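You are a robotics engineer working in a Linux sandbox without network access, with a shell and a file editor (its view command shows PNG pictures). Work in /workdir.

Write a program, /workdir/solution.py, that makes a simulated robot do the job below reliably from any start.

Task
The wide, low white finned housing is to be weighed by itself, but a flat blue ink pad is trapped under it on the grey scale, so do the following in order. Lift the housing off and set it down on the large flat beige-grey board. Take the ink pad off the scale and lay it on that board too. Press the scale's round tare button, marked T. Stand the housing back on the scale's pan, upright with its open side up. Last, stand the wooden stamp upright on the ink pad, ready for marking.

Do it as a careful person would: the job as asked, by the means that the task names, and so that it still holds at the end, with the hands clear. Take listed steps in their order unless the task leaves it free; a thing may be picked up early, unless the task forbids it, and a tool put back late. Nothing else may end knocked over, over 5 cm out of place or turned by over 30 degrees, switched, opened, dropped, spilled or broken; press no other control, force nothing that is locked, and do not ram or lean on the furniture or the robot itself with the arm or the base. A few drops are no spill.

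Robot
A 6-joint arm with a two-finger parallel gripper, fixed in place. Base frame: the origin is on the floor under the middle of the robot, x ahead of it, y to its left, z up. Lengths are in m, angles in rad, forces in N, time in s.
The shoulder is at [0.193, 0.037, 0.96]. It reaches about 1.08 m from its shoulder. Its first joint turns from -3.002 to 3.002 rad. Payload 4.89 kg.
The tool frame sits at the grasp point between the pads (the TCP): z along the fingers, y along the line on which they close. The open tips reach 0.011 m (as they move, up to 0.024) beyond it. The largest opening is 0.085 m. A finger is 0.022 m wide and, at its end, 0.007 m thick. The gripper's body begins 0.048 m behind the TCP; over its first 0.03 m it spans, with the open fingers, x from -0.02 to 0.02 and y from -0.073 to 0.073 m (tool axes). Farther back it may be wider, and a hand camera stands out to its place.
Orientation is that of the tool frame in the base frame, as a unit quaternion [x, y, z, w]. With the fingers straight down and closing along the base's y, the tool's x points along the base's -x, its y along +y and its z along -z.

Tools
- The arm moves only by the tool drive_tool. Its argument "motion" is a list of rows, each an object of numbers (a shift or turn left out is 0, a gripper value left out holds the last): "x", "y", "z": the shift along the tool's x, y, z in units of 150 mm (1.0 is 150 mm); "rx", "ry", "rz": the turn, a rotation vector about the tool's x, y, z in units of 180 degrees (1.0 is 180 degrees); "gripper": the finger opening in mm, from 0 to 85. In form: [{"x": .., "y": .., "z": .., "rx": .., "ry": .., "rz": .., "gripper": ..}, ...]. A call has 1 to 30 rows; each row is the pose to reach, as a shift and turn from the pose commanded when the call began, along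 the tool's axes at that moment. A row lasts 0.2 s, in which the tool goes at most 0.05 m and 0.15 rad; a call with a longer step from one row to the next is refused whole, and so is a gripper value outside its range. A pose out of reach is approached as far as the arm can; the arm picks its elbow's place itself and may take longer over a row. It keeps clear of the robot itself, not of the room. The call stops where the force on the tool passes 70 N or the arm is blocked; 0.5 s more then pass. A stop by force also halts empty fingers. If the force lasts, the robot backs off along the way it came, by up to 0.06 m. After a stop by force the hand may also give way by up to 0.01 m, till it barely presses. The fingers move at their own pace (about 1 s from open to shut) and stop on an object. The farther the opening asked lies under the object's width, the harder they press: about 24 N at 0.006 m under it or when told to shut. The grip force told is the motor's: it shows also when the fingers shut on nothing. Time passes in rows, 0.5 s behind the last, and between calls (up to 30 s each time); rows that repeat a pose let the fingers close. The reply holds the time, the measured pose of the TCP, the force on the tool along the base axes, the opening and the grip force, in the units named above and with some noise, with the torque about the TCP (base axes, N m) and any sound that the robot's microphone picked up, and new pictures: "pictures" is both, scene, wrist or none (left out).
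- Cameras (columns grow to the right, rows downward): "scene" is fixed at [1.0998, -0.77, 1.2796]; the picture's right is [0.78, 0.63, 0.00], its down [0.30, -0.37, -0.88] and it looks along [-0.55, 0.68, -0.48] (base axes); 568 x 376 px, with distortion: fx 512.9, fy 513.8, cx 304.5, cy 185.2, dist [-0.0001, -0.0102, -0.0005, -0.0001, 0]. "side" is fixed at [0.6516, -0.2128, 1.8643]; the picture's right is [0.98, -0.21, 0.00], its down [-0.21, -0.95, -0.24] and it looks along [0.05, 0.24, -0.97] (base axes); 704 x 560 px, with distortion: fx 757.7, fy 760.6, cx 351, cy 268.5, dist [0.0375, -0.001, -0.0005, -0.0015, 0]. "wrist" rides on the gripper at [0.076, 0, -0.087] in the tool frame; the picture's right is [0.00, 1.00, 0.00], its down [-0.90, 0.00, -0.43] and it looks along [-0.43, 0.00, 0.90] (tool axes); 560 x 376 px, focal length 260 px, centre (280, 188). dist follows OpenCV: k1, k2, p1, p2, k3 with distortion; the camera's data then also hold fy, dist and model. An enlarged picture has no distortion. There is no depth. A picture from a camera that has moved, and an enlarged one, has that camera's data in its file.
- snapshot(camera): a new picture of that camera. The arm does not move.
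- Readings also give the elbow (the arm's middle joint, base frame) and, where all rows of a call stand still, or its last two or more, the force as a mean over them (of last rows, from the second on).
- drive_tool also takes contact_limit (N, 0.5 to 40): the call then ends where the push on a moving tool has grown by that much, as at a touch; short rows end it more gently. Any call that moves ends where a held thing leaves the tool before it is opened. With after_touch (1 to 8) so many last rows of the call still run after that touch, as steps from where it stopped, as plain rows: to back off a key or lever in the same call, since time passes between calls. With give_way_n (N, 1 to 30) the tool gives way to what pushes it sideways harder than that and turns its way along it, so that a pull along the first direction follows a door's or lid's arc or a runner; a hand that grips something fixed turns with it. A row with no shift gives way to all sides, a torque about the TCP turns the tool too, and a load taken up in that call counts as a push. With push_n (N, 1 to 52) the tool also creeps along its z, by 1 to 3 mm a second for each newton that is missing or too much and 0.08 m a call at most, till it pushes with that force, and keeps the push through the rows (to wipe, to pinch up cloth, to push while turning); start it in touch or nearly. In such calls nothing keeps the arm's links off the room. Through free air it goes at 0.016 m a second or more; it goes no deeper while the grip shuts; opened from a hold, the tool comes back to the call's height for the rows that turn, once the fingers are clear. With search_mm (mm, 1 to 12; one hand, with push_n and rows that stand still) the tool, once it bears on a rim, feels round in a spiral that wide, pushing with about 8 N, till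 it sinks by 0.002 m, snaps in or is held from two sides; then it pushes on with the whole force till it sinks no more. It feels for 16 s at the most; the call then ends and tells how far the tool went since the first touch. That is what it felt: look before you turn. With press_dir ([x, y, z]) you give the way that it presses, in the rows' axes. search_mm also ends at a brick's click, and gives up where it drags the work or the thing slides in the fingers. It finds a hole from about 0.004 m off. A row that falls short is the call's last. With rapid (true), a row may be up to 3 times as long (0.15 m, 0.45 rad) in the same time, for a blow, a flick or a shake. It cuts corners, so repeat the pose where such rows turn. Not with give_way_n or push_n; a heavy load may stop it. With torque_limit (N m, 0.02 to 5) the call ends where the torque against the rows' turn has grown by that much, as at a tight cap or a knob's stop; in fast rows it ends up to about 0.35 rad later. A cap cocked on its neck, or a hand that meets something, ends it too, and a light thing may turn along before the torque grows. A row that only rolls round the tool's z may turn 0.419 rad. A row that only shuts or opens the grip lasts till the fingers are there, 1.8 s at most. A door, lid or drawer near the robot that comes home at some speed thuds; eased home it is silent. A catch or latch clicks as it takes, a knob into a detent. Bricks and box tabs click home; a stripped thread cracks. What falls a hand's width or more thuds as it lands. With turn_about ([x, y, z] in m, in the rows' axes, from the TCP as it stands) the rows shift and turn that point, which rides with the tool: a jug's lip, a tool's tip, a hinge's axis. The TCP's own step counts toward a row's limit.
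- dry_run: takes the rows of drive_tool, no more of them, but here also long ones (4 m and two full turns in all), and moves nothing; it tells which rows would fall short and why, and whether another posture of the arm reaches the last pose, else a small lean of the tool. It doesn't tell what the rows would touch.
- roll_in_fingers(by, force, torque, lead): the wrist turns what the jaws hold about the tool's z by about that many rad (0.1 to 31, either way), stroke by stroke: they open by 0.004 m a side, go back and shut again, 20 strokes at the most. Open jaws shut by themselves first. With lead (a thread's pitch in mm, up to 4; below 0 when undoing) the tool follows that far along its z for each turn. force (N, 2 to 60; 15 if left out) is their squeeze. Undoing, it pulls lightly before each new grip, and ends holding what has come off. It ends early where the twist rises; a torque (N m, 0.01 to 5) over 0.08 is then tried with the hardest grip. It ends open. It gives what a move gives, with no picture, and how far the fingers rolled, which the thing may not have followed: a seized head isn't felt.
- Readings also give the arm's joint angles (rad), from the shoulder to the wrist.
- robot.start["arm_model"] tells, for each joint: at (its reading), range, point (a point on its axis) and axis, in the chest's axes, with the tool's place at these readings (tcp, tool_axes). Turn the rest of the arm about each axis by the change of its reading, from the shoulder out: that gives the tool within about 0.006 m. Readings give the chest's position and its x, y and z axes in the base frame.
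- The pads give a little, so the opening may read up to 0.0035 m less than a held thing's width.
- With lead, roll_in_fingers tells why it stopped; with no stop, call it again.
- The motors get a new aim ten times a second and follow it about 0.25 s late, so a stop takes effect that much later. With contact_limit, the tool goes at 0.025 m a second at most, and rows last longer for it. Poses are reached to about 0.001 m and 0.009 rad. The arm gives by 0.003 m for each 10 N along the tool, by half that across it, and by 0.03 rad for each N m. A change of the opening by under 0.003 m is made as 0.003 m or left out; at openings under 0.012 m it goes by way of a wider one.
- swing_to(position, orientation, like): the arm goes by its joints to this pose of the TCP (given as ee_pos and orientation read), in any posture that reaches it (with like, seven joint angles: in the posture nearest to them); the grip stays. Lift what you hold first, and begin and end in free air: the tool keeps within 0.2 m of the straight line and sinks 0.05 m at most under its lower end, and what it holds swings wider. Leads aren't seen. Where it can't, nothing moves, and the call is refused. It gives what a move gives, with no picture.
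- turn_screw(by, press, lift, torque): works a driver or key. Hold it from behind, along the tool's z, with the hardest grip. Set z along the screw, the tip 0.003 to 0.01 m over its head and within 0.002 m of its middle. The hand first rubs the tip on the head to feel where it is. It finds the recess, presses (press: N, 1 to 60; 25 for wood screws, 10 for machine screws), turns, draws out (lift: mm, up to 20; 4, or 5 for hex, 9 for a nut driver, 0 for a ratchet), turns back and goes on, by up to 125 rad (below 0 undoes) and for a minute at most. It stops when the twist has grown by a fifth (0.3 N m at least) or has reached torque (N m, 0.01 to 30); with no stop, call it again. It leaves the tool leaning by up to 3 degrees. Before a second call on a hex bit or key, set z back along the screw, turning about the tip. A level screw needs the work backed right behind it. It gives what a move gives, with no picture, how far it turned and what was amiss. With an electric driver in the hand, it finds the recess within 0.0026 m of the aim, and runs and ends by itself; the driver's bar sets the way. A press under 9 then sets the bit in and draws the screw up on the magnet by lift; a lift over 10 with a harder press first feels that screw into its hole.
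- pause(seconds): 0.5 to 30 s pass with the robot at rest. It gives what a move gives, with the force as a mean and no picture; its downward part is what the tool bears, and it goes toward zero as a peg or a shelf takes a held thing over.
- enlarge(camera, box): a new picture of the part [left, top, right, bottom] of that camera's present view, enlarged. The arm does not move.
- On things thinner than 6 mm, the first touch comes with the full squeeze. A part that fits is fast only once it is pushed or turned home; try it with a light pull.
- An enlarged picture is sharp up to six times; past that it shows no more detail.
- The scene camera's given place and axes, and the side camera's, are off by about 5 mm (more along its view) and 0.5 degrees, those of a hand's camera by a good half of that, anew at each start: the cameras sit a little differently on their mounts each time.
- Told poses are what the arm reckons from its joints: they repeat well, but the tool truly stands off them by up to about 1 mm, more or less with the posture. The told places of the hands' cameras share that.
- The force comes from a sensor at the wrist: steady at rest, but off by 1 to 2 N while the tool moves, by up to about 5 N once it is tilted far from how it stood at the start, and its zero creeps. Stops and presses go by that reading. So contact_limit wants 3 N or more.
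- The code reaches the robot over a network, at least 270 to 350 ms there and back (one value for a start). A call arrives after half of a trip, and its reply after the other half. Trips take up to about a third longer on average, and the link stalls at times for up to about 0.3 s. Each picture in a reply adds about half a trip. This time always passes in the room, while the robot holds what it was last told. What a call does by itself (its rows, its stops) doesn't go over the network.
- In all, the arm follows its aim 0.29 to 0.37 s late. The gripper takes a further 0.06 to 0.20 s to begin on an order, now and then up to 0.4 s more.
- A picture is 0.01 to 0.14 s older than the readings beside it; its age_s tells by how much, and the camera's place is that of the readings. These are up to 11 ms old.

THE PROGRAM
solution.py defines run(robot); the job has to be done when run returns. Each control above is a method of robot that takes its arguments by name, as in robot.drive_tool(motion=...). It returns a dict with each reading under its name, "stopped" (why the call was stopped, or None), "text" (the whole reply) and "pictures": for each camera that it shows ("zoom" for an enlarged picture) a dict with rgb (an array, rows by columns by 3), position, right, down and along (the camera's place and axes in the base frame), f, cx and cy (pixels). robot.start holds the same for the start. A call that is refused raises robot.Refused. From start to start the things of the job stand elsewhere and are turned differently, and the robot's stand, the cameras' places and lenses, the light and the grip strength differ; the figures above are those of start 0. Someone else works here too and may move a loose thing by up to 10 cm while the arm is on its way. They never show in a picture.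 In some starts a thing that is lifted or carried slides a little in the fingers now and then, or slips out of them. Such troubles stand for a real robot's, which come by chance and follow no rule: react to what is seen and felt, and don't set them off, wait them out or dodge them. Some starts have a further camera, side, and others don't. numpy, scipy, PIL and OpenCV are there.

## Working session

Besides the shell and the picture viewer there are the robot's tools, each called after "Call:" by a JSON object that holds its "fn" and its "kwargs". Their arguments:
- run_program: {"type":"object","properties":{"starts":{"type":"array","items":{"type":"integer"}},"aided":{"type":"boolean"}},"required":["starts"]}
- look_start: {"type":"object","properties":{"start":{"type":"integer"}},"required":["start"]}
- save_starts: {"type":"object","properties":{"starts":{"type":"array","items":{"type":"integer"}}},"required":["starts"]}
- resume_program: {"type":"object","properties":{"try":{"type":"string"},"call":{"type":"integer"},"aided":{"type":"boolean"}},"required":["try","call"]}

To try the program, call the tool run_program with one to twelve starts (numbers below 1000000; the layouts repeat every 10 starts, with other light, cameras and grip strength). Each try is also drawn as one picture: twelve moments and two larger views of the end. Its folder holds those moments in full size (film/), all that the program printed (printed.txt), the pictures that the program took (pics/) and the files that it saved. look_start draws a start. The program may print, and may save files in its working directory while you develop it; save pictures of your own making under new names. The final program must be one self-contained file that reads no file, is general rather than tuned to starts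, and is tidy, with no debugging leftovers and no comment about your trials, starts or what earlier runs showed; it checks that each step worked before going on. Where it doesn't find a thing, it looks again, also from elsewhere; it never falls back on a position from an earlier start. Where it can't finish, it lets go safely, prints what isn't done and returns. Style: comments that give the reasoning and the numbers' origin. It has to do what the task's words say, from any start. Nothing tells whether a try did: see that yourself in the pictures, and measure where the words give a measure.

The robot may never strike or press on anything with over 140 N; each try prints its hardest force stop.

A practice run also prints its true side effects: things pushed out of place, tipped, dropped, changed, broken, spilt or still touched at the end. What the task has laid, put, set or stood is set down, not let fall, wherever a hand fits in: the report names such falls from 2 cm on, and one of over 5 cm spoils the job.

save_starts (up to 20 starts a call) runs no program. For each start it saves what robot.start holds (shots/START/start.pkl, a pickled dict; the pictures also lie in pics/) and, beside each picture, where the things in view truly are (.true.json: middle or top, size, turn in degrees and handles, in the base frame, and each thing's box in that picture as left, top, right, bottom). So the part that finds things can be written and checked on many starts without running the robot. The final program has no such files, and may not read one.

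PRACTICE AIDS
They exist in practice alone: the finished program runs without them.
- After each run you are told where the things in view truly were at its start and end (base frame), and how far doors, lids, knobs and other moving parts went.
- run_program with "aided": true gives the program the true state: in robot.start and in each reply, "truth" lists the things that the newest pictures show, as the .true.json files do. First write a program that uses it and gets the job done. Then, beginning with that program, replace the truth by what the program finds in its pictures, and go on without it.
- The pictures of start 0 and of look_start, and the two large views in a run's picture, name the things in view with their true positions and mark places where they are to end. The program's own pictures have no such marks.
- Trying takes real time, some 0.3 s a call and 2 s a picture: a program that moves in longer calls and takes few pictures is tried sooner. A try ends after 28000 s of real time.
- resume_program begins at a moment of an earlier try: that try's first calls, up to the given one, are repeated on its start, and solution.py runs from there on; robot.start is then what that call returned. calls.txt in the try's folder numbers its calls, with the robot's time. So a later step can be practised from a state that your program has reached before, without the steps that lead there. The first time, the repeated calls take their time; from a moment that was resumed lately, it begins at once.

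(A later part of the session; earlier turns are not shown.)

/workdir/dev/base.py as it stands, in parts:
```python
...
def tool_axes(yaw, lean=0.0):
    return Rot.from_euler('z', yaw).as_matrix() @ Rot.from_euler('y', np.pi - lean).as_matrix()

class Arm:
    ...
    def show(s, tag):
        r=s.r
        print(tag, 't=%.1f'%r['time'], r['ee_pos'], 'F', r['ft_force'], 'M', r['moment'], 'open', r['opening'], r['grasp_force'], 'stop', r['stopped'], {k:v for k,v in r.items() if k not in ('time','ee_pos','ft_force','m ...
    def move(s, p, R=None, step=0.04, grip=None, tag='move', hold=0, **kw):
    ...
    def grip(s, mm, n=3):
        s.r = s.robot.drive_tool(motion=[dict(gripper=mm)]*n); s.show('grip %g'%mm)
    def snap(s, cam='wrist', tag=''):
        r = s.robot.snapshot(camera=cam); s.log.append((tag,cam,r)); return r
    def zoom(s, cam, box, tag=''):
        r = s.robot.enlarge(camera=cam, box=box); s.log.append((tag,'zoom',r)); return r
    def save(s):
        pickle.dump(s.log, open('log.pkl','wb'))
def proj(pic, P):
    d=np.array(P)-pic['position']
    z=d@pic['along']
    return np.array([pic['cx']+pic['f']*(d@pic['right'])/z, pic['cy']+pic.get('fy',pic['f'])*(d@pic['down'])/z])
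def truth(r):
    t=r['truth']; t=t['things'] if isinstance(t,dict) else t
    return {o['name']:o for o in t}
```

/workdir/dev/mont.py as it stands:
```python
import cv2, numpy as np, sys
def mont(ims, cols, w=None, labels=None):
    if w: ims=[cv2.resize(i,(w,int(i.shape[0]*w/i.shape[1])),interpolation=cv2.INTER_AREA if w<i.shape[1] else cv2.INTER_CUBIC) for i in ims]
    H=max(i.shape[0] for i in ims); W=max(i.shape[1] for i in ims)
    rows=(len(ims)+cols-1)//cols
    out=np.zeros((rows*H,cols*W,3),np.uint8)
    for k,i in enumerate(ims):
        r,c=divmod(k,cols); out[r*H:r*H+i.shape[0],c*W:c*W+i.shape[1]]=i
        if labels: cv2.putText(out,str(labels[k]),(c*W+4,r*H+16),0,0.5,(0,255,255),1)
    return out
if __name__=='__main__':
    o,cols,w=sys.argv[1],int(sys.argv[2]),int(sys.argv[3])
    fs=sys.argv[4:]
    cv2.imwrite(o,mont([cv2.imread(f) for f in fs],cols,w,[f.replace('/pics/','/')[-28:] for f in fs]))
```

View /workdir/dev/out/a.png

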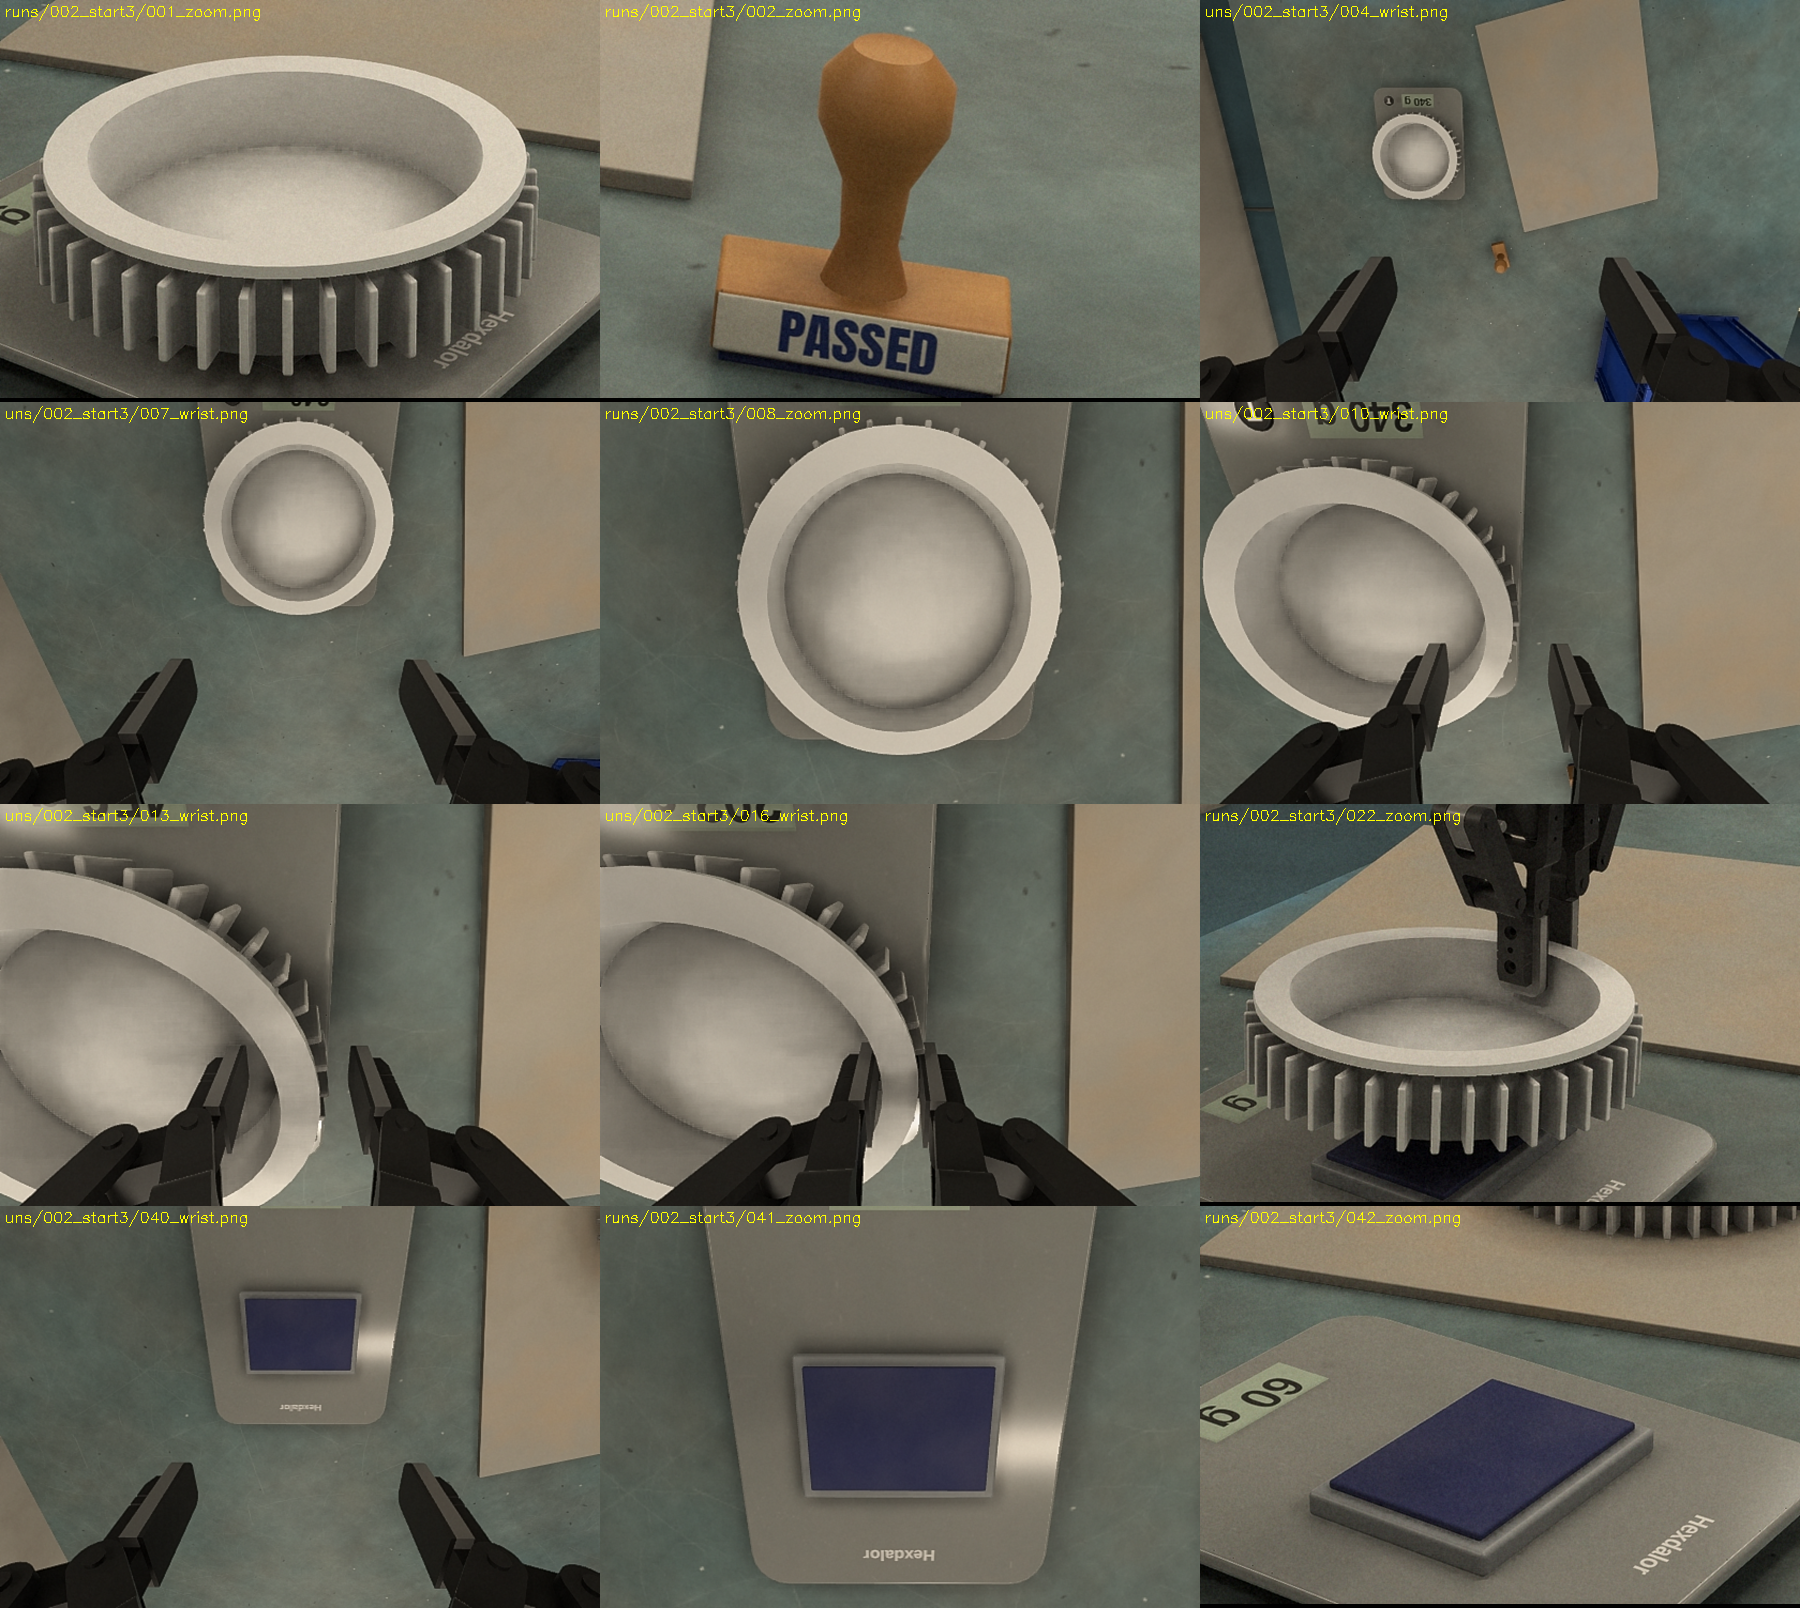

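```bash
cd /workdir; sed -i "s/if k not in ('time',/if not k.startswith('stopped') and not k.startswith('joints allow') and k not in ('joint angles','time',/; s/'stop', r\['stopped'\],/'stop', (r['stopped'] or '')[:60],/" dev/base.py
cat > dev/ex2.py <<'E'
def run(robot):
    a=Arm(robot)
    H=np.array([0.698,-0.16,0.784]); bt=np.array([0.594,-0.215,0.781]); S=np.array([0.921,0,0.76])
    sc=a.snap('scene')['pictures']['scene']
    def zs(P,w): 
        u,v=proj(sc,P); return a.zoom('scene',[int(u-w),int(v-w*.7),int(u+w),int(v+w*.7)])
    R=tool_axes(np.pi/2)
    a.move([H[0],H[1],0.85],R,grip=85); a.snap(tag='prepad')
    a.move([H[0],H[1],0.77],R,step=0.005,contact_limit=4,hold=3,tag='touch pan open')
    a.move([H[0],H[1],0.80],R)
    a.grip(60); zs(H,70)
    a.move([H[0],H[1],0.77],R,step=0.005,contact_limit=4,hold=3,tag='touch pan held')
    a.move([H[0],H[1],0.82],R,step=0.01,hold=3); a.snap()
    a.move([0.76,0.18,0.82],R,step=0.02,hold=3)
    a.move([0.76,0.18,0.77],R,step=0.005,contact_limit=4,hold=3,tag='pad down')
    a.grip(85); a.move(a.p+[0,0,0.1],R)
    a.move([0.70,-0.16,1.0],tool_axes(0),grip=0); r=a.snap(tag='scale'); 
    r=a.zoom('wrist',[130,0,430,200])
    r=a.zoom('wrist',[180,10,300,90])
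    a.move([bt[0],bt[1],0.83],tool_axes(0),hold=3); a.snap()
    a.move([bt[0],bt[1],0.79],tool_axes(0),step=0.002,contact_limit=3,hold=3,tag='touch button')
    print(a.r['text'])
    for k in range(8):
        a.r=robot.drive_tool(motion=[dict(z=0.001/0.15)]*4,pictures='scene'); a.show('press')
        print(truth(a.r).get('kitchen scale tare button',{}).get('now'))
        if a.r['ft_force'][2]>25: break
    zs(bt,60)
    a.move([bt[0],bt[1],0.90],tool_axes(0),hold=3); print(a.r['text'])
    print(robot.dry_run(motion=[dict(x=-0.45/0.15)])['text'])
    print({k:v for k,v in robot.dry_run(motion=[dict(x=-0.2/0.15)]).items()})
    a.move([0.85,-0.10,0.92],tool_axes(0.3,0.6),grip=85); 
    a.move([S[0]-0.09,S[1]-0.02,0.87],tool_axes(0.26,0.6)); r=a.snap(tag='stamp side')
    u,v=proj(r['pictures']['wrist'],S+[0,0,0.037]); a.zoom('wrist',[int(u-90),int(v-70),int(u+90),int(v+70)])
    zs(S+[0,0,0.037],60)
    a.move([S[0],S[1],0.89],tool_axes(0.26,0)); a.snap(tag='stamp pre')
    a.move([S[0],S[1],0.828],tool_axes(0.26,0),step=0.005,contact_limit=4)
    a.grip(0); zs(S+[0,0,0.05],70)
    a.move([S[0],S[1],0.86],tool_axes(0.26,0),step=0.01,hold=3); r=a.snap(); print(truth(r).get('rubber stamp'))
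    a.move([0.76,0.18,0.86],tool_axes(np.pi/2,0),step=0.02,hold=3); r=a.snap(); print(truth(r).get('rubber stamp'))
    a.move([0.76,0.18,0.83],tool_axes(np.pi/2,0),step=0.003,contact_limit=4,hold=3)
    a.grip(60); a.move(a.p+[0,0,0.1]); r=a.snap(); print(truth(r))
    a.save()
E
cat dev/base.py dev/ex2.py > solution.py
```

```text
(no output)
```

Call:
{"fn": "resume_program", "kwargs": {"try": "002_start3", "call": 33, "aided": true}}

```text
start 3: the program ran to its end; ended at 147 s after 52 calls; force stops 0; side effects: stamp tipped; picture: runs/003_start3/film.png
truly, at the start (base frame, m): wide downlight housing middle [0.698, -0.16, 0.807], turned -90.0 degrees; grey work board middle [0.629, 0.147, 0.763], turned -166.0 degrees; kitchen scale tare button middle [0.594, -0.215, 0.779], slid to -0.0 (shut 0.0, open 0.002); kitchen scale pan top [0.698, -0.16, 0.778], turned -90.0 degrees; rubber stamp middle [0.921, 0.0, 0.797], turned 15.0 degrees; kitchen scale middle [0.68, -0.16, 0.769], turned -90.0 degrees
truly, at the end (base frame, m): wide downlight housing middle [0.579, 0.147, 0.783], turned -92.0 degrees; grey work board middle [0.629, 0.147, 0.763], turned -166.0 degrees; ink pad middle [0.761, 0.178, 0.772], turned -90.0 degrees; kitchen scale tare button middle [0.594, -0.215, 0.779], slid to -0.0 (shut 0.0, open 0.002); kitchen scale pan top [0.698, -0.16, 0.778], turned -90.0 degrees; rubber stamp middle [0.825, 0.103, 0.779], turned 46.0 degrees; kitchen scale middle [0.68, -0.16, 0.769], turned -90.0 degrees
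truly, parts that move: kitchen scale tare button slides from 0 (shut) to 2 (open) mm: -0 at the start, -0 to 2 on the way, -0 at the end
5] open 0.0847 0.0 stop  {}
move t=118.8 [0.9207, 0.0008, 0.8898] F [-0.7, -0.1, -0.6] M [0.0, -0.1, -0.01] open 0.0853 0.0 stop  {}
move t=122.9 [0.9213, -0.0003, 0.8283] F [-0.2, 0.2, 0.0] M [-0.02, -0.03, 0.01] open 0.0847 0.1 stop  {}
grip 0 t=125.5 [0.9214, -0.0002, 0.8283] F [-0.7, 0.1, -0.6] M [0.01, -0.06, 0.0] open 0.0255 42.9 stop  {'mean force': [-0.56, 0.13, -0.4]}
move t=128.4 [0.9207, -0.0006, 0.8599] F [-0.7, 0.3, -1.6] M [-0.04, -0.11, -0.01] open 0.0255 43.0 stop  {'mean force': [-0.77, 0.23, -1.35]}
{'name': 'rubber stamp', 'centre': [0.92, -0.001, 0.829], 'size': [0.06, 0.028, 0.074], 'yaw': 15.0, 'tilt': 1, 'foot_top_z': [0.791, 0.866]}
move t=131.4 [0.8204, 0.1126, 0.8602] F [0.0, -0.3, -0.3] M [0.06, -0.02, 0.0] open 0.0 34.8 stop stopped in row 9: the held thing left the tool; the commande {}
{'name': 'rubber stamp', 'centre': [0.825, 0.103, 0.779], 'size': [0.06, 0.028, 0.074], 'yaw': 46.0, 'tilt': 91, 'foot_top_z': [0.765, 0.794]}
move t=141.8 [0.7599, 0.1794, 0.8303] F [0.0, -0.4, -0.3] M [0.06, 0.0, 0.0] open 0.0 34.3 stop  {'mean force': [-0.05, -0.5, -0.33]}
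grip 60 t=144.4 [0.7595, 0.1804, 0.8301] F [0.3, -0.5, 0.0] M [0.06, 0.03, 0.0] open 0.0603 0.0 stop  {'mean force': [0.31, -0.34, -0.12]}
move t=146.0 [0.7602, 0.1801, 0.93] F [0.2, 0.7, -0.7] M [-0.1, 0.03, -0.01] open 0.0603 0.1 stop  {}
{'wide downlight housing': {'name': 'wide downlight housing', 'centre': [0.579, 0.147, 0.783], 'size': [0.162, 0.162, 0.034], 'yaw': -92.0, 'tilt': 0, 'foot_top_z': [0.766, 0.8]}, 'grey work board': {'name': 'grey work board', 'centre': [0.629, 0.147, 0.763], 'size': [0.418, 0.3, 0.006], 'yaw': -166.0, 'tilt': 0, 'foot_top_z': [0.76, 0.766]}, 'ink pad': {'name': 'ink pad', 'centre': [0.761, 0.178, 0.772], 'size': [0.1, 0.07, 0.012], 'yaw': -90.0, 'tilt': 0, 'foot_top_z': [0.766, 0.778]}, 'kitchen scale tare button': {'name': 'kitchen scale tare button', 'centre': [0.594, -0.215, 0.779], 'handles': [[0.594, -0.215, 0.781]], 'moves': 'slides', 'axis': [0.0, 0.0, -1.0], 'now': -0.0, 'shut_open': [0.0, 0.002]}, 'kitchen scale pan': {'name': 'kitchen scale pan', 'top': [0.698, -0.16, 0.778], 'size': [0.146, 0.14], 'yaw': -90.0}, 'rubber stamp': {'name': 'rubber stamp', 'centre': [0.825, 0.103, 0.779], 'size': [0.06, 0.028, 0.074], 'yaw': 46.0, 'tilt': 91, 'foot_top_z': [0.765, 0.794]}, 'kitchen scale': {'name': 'kitchen scale', 'centre': [0.68, -0.16, 0.769], 'size': [0.17, 0.22, 0.018], 'yaw': -90.0, 'tilt': 0, 'foot_top_z': [0.76, 0.778]}}
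```

```bash
cd /workdir/runs/003_start3; ls pics | grep png | tr '\n' ' '; cut -c1-230 printed.txt | grep -v '^chest\|^elbow' | head -75
```

```text
042_scene.png 044_wrist.png 049_zoom.png 053_wrist.png 061_wrist.png 062_zoom.png 063_zoom.png 066_wrist.png 069_scene.png 070_scene.png 071_scene.png 072_scene.png 073_scene.png 074_scene.png 075_scene.png 076_scene.png 077_zoom.png 084_wrist.png 085_zoom.png 086_zoom.png 088_wrist.png 092_zoom.png 094_wrist.png 097_wrist.png 103_wrist.png move t=55.8 [0.6972, -0.16, 0.8501] F [0.5, 0.0, -0.2] M [0.0, 0.08, 0.01] open 0.0847 0.1 stop  {}
touch pan open t=60.2 [0.6986, -0.1603, 0.7889] F [0.2, 0.0, 1.0] M [0.0, -0.01, 0.01] open 0.0853 0.8 stop stopped in row 15: the force on the tool changed by as much  {}
move t=61.4 [0.6976, -0.1591, 0.7998] F [0.3, 0.3, -0.6] M [-0.04, 0.04, 0.0] open 0.0847 0.1 stop  {}
grip 60 t=63.6 [0.6978, -0.1592, 0.8002] F [-0.5, 0.9, 2.9] M [0.15, 0.23, 0.05] open 0.0699 39.0 stop  {'mean force': [0.08, 0.5, -0.21]}
touch pan held t=65.4 [0.6976, -0.1592, 0.8001] F [-0.1, -0.1, 0.3] M [-0.07, -0.02, -0.03] open 0.0699 38.7 stop stopped in row 2: the force on the tool changed by as much a {}
move t=67.4 [0.6977, -0.1599, 0.8198] F [-0.4, -0.2, -1.3] M [0.03, -0.07, 0.0] open 0.0699 38.4 stop  {'mean force': [-0.29, -0.12, -1.07]}
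move t=73.1 [0.7612, 0.1798, 0.8195] F [0.0, 0.1, -0.6] M [-0.01, -0.01, 0.0] open 0.0699 38.6 stop  {'mean force': [0.21, 0.13, -0.74]}
pad down t=75.7 [0.7611, 0.1795, 0.7879] F [0.0, -0.4, 0.0] M [0.04, -0.08, 0.0] open 0.0699 38.7 stop stopped in row 9: the force on the tool changed by as much a {}
grip 85 t=77.7 [0.7611, 0.1795, 0.7879] F [-0.2, -0.1, -0.5] M [0.01, -0.05, 0.01] open 0.0847 0.1 stop  {'mean force': [-0.28, 0.04, -0.47]}
move t=79.3 [0.7605, 0.1794, 0.8878] F [-0.4, 0.2, -1.4] M [-0.03, -0.06, 0.0] open 0.0847 0.0 stop  {}
move t=83.0 [0.6982, -0.1597, 0.9995] F [-0.4, 0.5, -0.2] M [-0.07, -0.05, 0.0] open 0.0 33.0 stop  {}
move t=87.4 [0.5946, -0.2157, 0.8295] F [0.1, 0.0, 0.0] M [0.0, 0.01, 0.02] open 0.0 33.1 stop  {'mean force': [-0.1, -0.09, -0.43]}
touch button t=92.0 [0.5944, -0.2149, 0.8032] F [0.0, 0.3, 1.8] M [-0.06, -0.02, 0.0] open 0.0 32.8 stop stopped in row 17: the force on the tool changed by as much  {'heard': 'click'}
time: 92.0
ee_pos: [0.5944, -0.2149, 0.8032]
orientation: [-0.002, 1.0, 0.0, 0.002]
ft_force: [0.0, 0.3, 1.8]
moment: [-0.06, -0.02, 0.0]
opening: 0.0
grasp_force: 32.8
joint angles: [-0.618, 0.483, 0.0, 1.927, 2.412, 1.567, -0.623]
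joints allow a turn about the tool's z of: [3.665, -2.443]
heard: click
stopped in row 17: the force on the tool changed by as much as was asked; the commanded pose now lies on the row's line, as far along as the tool got
press t=93.8 [0.5944, -0.2151, 0.8026] F [-0.1, 0.1, 3.0] M [-0.01, 0.01, 0.02] open 0.0 32.8 stop  {'mean force': [-0.22, 0.14, 2.7]}
0.0019
press t=95.8 [0.5944, -0.2151, 0.8025] F [-0.6, 0.5, 4.5] M [-0.01, 0.0, 0.01] open 0.0 32.7 stop  {'mean force': [-0.57, 0.35, 4.41]}
0.002
press t=97.7 [0.5944, -0.2151, 0.8025] F [-1.0, 0.7, 7.1] M [0.02, 0.03, 0.0] open 0.0 33.1 stop  {'mean force': [-1.05, 0.71, 6.72]}
0.002
press t=99.7 [0.5944, -0.2151, 0.8024] F [-1.7, 1.0, 9.4] M [0.04, 0.03, 0.0] open 0.0 32.8 stop  {'mean force': [-1.57, 1.07, 9.04]}
0.002
press t=101.7 [0.5944, -0.2151, 0.8024] F [-2.2, 1.4, 11.8] M [0.05, 0.03, 0.01] open 0.0 33.0 stop  {'mean force': [-2.04, 1.4, 11.41]}
0.002
press t=103.6 [0.5944, -0.2151, 0.8024] F [-2.0, 1.5, 11.8] M [0.02, 0.05, 0.03] open 0.0 33.0 stop  {'mean force': [-2.1, 1.43, 11.91]}
0.002
press t=105.6 [0.5944, -0.2151, 0.8023] F [-2.4, 1.8, 14.2] M [0.05, 0.1, 0.02] open 0.0 33.1 stop  {'mean force': [-2.69, 1.85, 14.27]}
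0.002
press t=107.5 [0.5944, -0.2151, 0.8023] F [-3.1, 2.3, 16.6] M [0.04, 0.08, 0.02] open 0.0 33.0 stop  {'mean force': [-3.18, 2.23, 16.73]}
0.002
move t=110.4 [0.594, -0.2151, 0.8923] F [-0.1, 0.1, -0.7] M [-0.02, -0.02, -0.01] open 0.0 32.5 stop  {'mean force': [-0.34, 0.25, -0.44]}
time: 110.4
ee_pos: [0.594, -0.2151, 0.8923]
orientation: [0.002, 1.0, -0.003, -0.002]
ft_force: [-0.1, 0.1, -0.7]
mean force: [-0.34, 0.25, -0.44]
moment: [-0.02, -0.02, -0.01]
opening: 0.0
grasp_force: 32.5
joint angles: [-0.614, 0.337, 0.0, 1.852, 2.189, 1.576, -0.611]
joints allow a turn about the tool's z of: [3.665, -2.443]
would fall short: row 1 (row 1: joint 3 at its end (1 is at the shoulder); short by 0.102 m and 0.0 rad; no clear posture reaches the last pose from here)
{'stopped': None, 'text': 'every row is in reach', 'every row is in reach': '', 'truth': [{'name': 'wide downlight housing', 'centre': [0.579, 0.147, 0.783], 'size': [0.162, 0.162, 0.034], 'yaw': -92.0, 'tilt': 0, 'foot_top_z': [0
move t=113.7 [0.8501, -0.0992, 0.9205] F [-1.9, 0.3, 0.0] M [0.03, -0.19, -0.05] open 0.0853 0.1 stop  {}
move t=115.3 [0.8315, -0.0209, 0.8695] F [-1.4, 0.4, 0.2] M [0.03, -0.13, -0.05] open 0.0847 0.0 stop  {}
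move t=118.8 [0.9207, 0.0008, 0.8898] F [-0.7, -0.1, -0.6] M [0.0, -0.1, -0.01] open 0.0853 0.0 stop  {}
move t=122.9 [0.9213, -0.0003, 0.8283] F [-0.2, 0.2, 0.0] M [-0.02, -0.03, 0.01] open 0.0847 0.1 stop  {}
grip 0 t=125.5 [0.9214, -0.0002, 0.8283] F [-0.7, 0.1, -0.6] M [0.01, -0.06, 0.0] open 0.0255 42.9 stop  {'mean force': [-0.56, 0.13, -0.4]}
move t=128.4 [0.9207, -0.0006, 0.8599] F [-0.7, 0.3, -1.6] M [-0.04, -0.11, -0.01] open 0.0255 43.0 stop  {'mean force': [-0.77, 0.23, -1.35]}
{'name': 'rubber stamp', 'centre': [0.92, -0.001, 0.829], 'size': [0.06, 0.028, 0.074], 'yaw': 15.0, 'tilt': 1, 'foot_top_z': [0.791, 0.866]}
move t=131.4 [0.8204, 0.1126, 0.8602] F [0.0, -0.3, -0.3] M [0.06, -0.02, 0.0] open 0.0 34.8 stop stopped in row 9: the held thing left the tool; the commande {}
{'name': 'rubber stamp', 'centre': [0.825, 0.103, 0.779], 'size': [0.06, 0.028, 0.074], 'yaw': 46.0, 'tilt': 91, 'foot_top_z': [0.765, 0.794]}
move t=141.8 [0.7599, 0.1794, 0.8303] F [0.0, -0.4, -0.3] M [0.06, 0.0, 0.0] open 0.0 34.3 stop  {'mean force': [-0.05, -0.5, -0.33]}
grip 60 t=144.4 [0.7595, 0.1804, 0.8301] F [0.3, -0.5, 0.0] M [0.06, 0.03, 0.0] open 0.0603 0.0 stop  {'mean force': [0.31, -0.34, -0.12]}
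move t=146.0 [0.7602, 0.1801, 0.93] F [0.2, 0.7, -0.7] M [-0.1, 0.03, -0.01] open 0.0603 0.1 stop  {}
{'wide downlight housing': {'name': 'wide downlight housing', 'centre': [0.579, 0.147, 0.783], 'size': [0.162, 0.162, 0.034], 'yaw': -92.0, 'tilt': 0, 'foot_top_z': [0.766, 0.8]}, 'grey work board': {'name': 'grey work board', 'ce
```

```bash
cd /workdir; P=runs/003_start3/pics; python3 dev/mont.py dev/out/a.png 3 560 $P/044_wrist.png $P/049_zoom.png $P/053_wrist.png $P/061_wrist.png $P/062_zoom.png $P/063_zoom.png $P/084_wrist.png $P/085_zoom.png $P/088_wrist.png $P/092_zoom.png $P/094_wrist.png $P/103_wrist.png
```

```text
(no output)
```

View /workdir/dev/out/a.png

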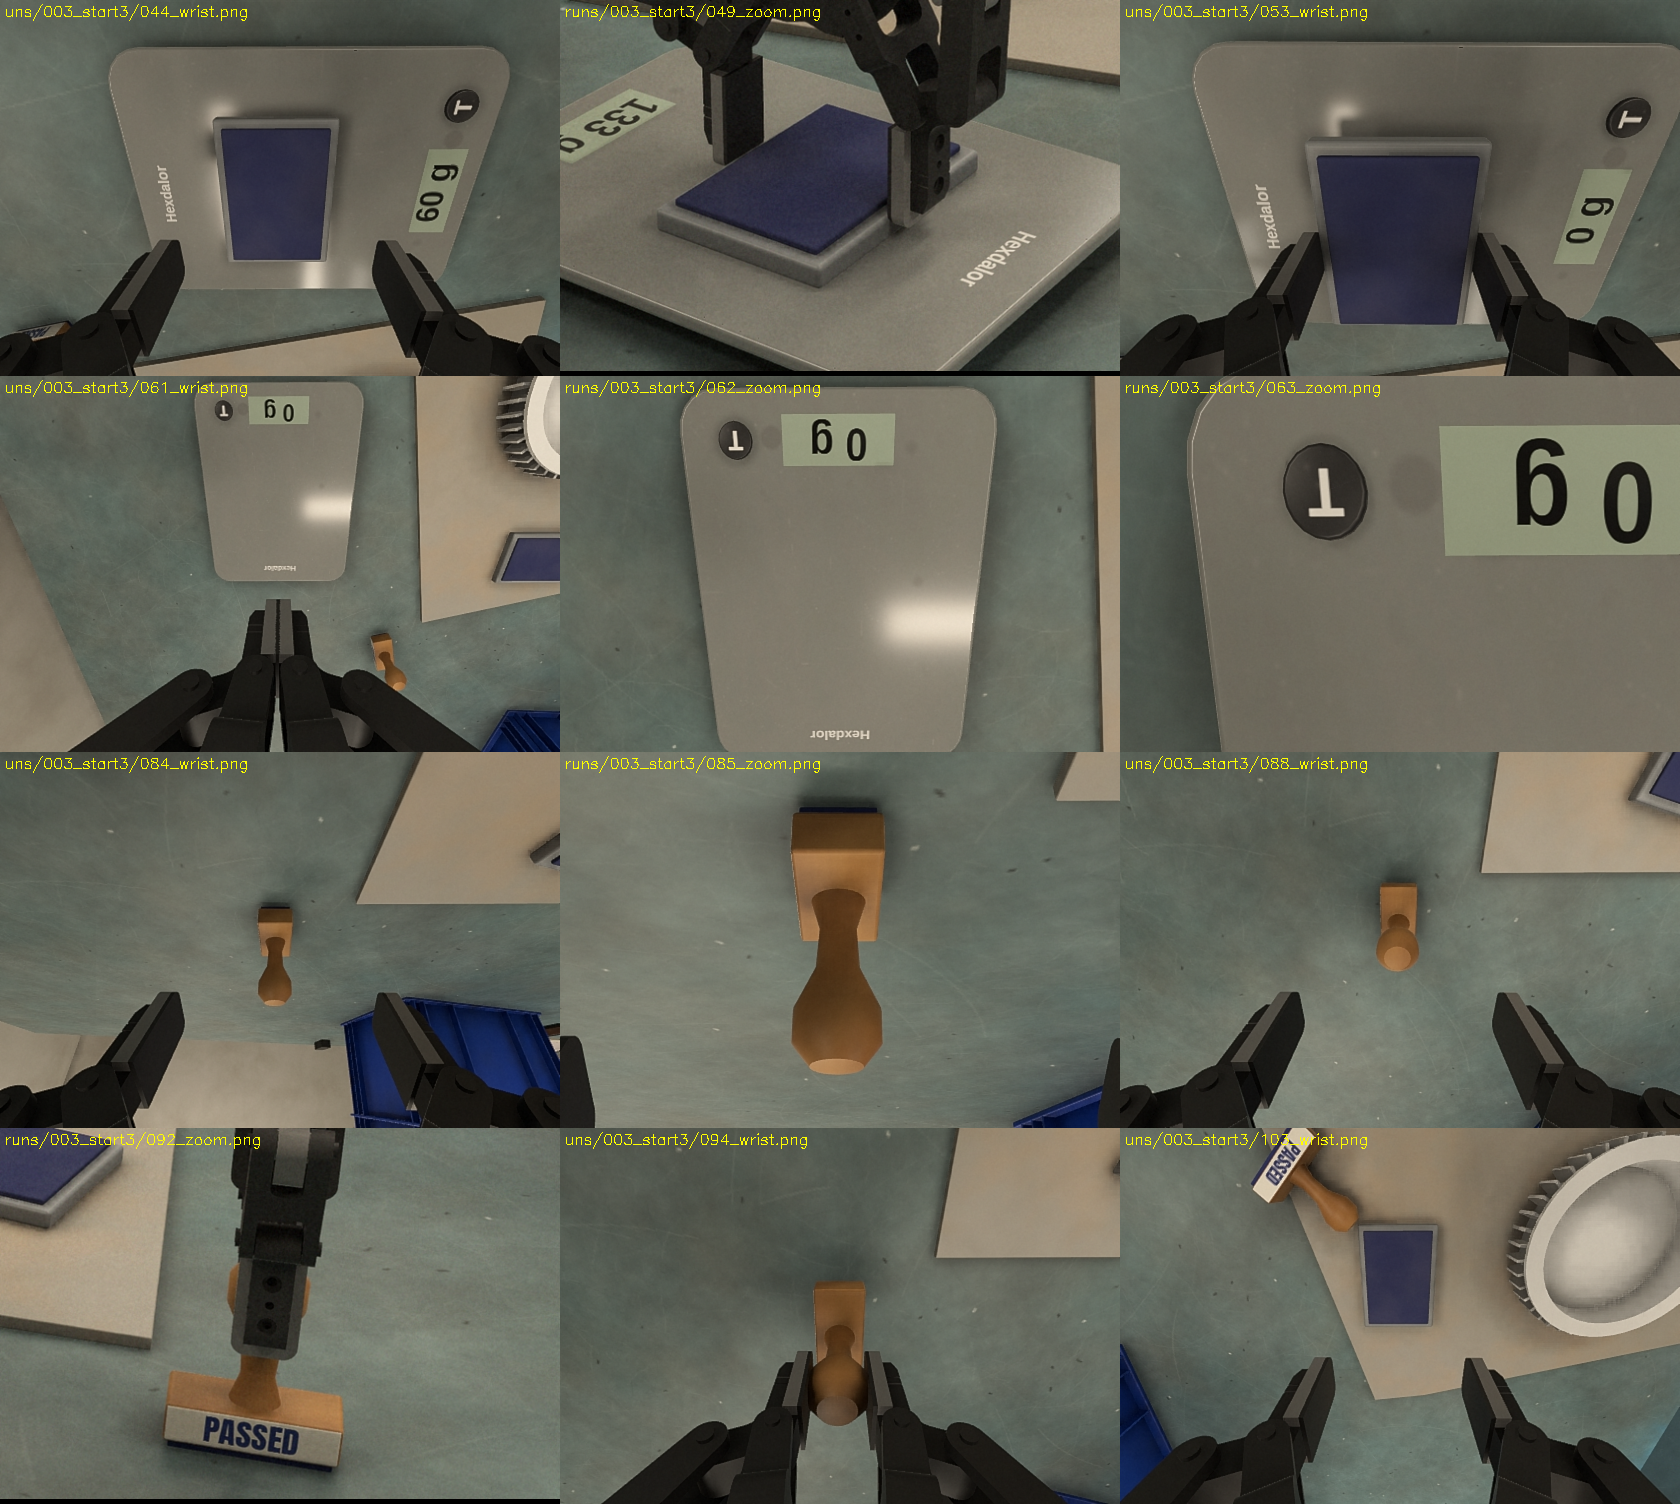

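```bash
cd /workdir; cat > dev/meas.py <<'E'
import pickle, numpy as np, cv2, json, sys
sys.path.insert(0,'dev')
from mont import mont
def load(f):
    d=json.load(open(f+'.json')); d={k:(np.array(v) if isinstance(v,list) else v) for k,v in d.items()}
    d['bgr']=cv2.imread(f+'.png'); return d
def rect(pic,o,ex,ey,w,h,res,grid=0.01):
    X,Y=np.meshgrid(np.arange(-w/2,w/2,res),np.arange(-h/2,h/2,res))
    P=np.array(o)+X[...,None]*np.array(ex)+Y[...,None]*np.array(ey)
    d=P-pic['position']; z=d@pic['along']
    u=pic['cx']+pic['f']*(d@pic['right'])/z; v=pic['cy']+pic.get('fy',pic['f'])*(d@pic['down'])/z
    im=cv2.remap(pic['bgr'],u.astype('f4'),v.astype('f4'),cv2.INTER_CUBIC)
    for g in np.arange(-0.3,0.3,grid):
        a=int(round((g+w/2)/res)); b=int(round((g+h/2)/res)); c=(0,0,255) if abs(g)<1e-6 else (0,255,0)
        for g2 in np.arange(-0.3,0.3,grid):
            b2=int(round((g2+h/2)/res)); cv2.circle(im,(a,b2),1,(0,0,255) if abs(g)<1e-6 or abs(g2)<1e-6 else (0,255,0),-1)
    return im
if __name__=='__main__':
    A='runs/002_start3/pics/'; B='runs/003_start3/pics/'
    st=load(A+'002_zoom'); c=np.array([0.921,0,0.797]); ex=np.cross(st['along'],[0,0,-1]); ex/=np.linalg.norm(ex)
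    e2=np.array([np.cos(np.radians(15)),np.sin(np.radians(15)),0])
    ims=[rect(st,c,e2,[0,0,-1],0.11,0.11,0.0002),
         rect(load(B+'062_zoom'),[0.68,-0.16,0.778],[0,1,0],[1,0,0],0.24,0.24,0.0004),
         rect(load(A+'008_zoom'),[0.698,-0.16,0.824],[0,1,0],[1,0,0],0.18,0.18,0.0003),
         rect(load(A+'041_zoom'),[0.698,-0.16,0.79],[0,1,0],[1,0,0],0.12,0.12,0.0002),
         rect(load('shots/2/pics/000_scene'),[0.4184,-0.2072,0.9994+0.06],[1,0,0],[0,0,-1],0.24,0.24,0.0004),
         load(B+'077_zoom')['bgr']]
    cv2.imwrite('dev/out/a.png',mont(ims,3))
E
python3 dev/meas.py
```

```text
(no output)
```

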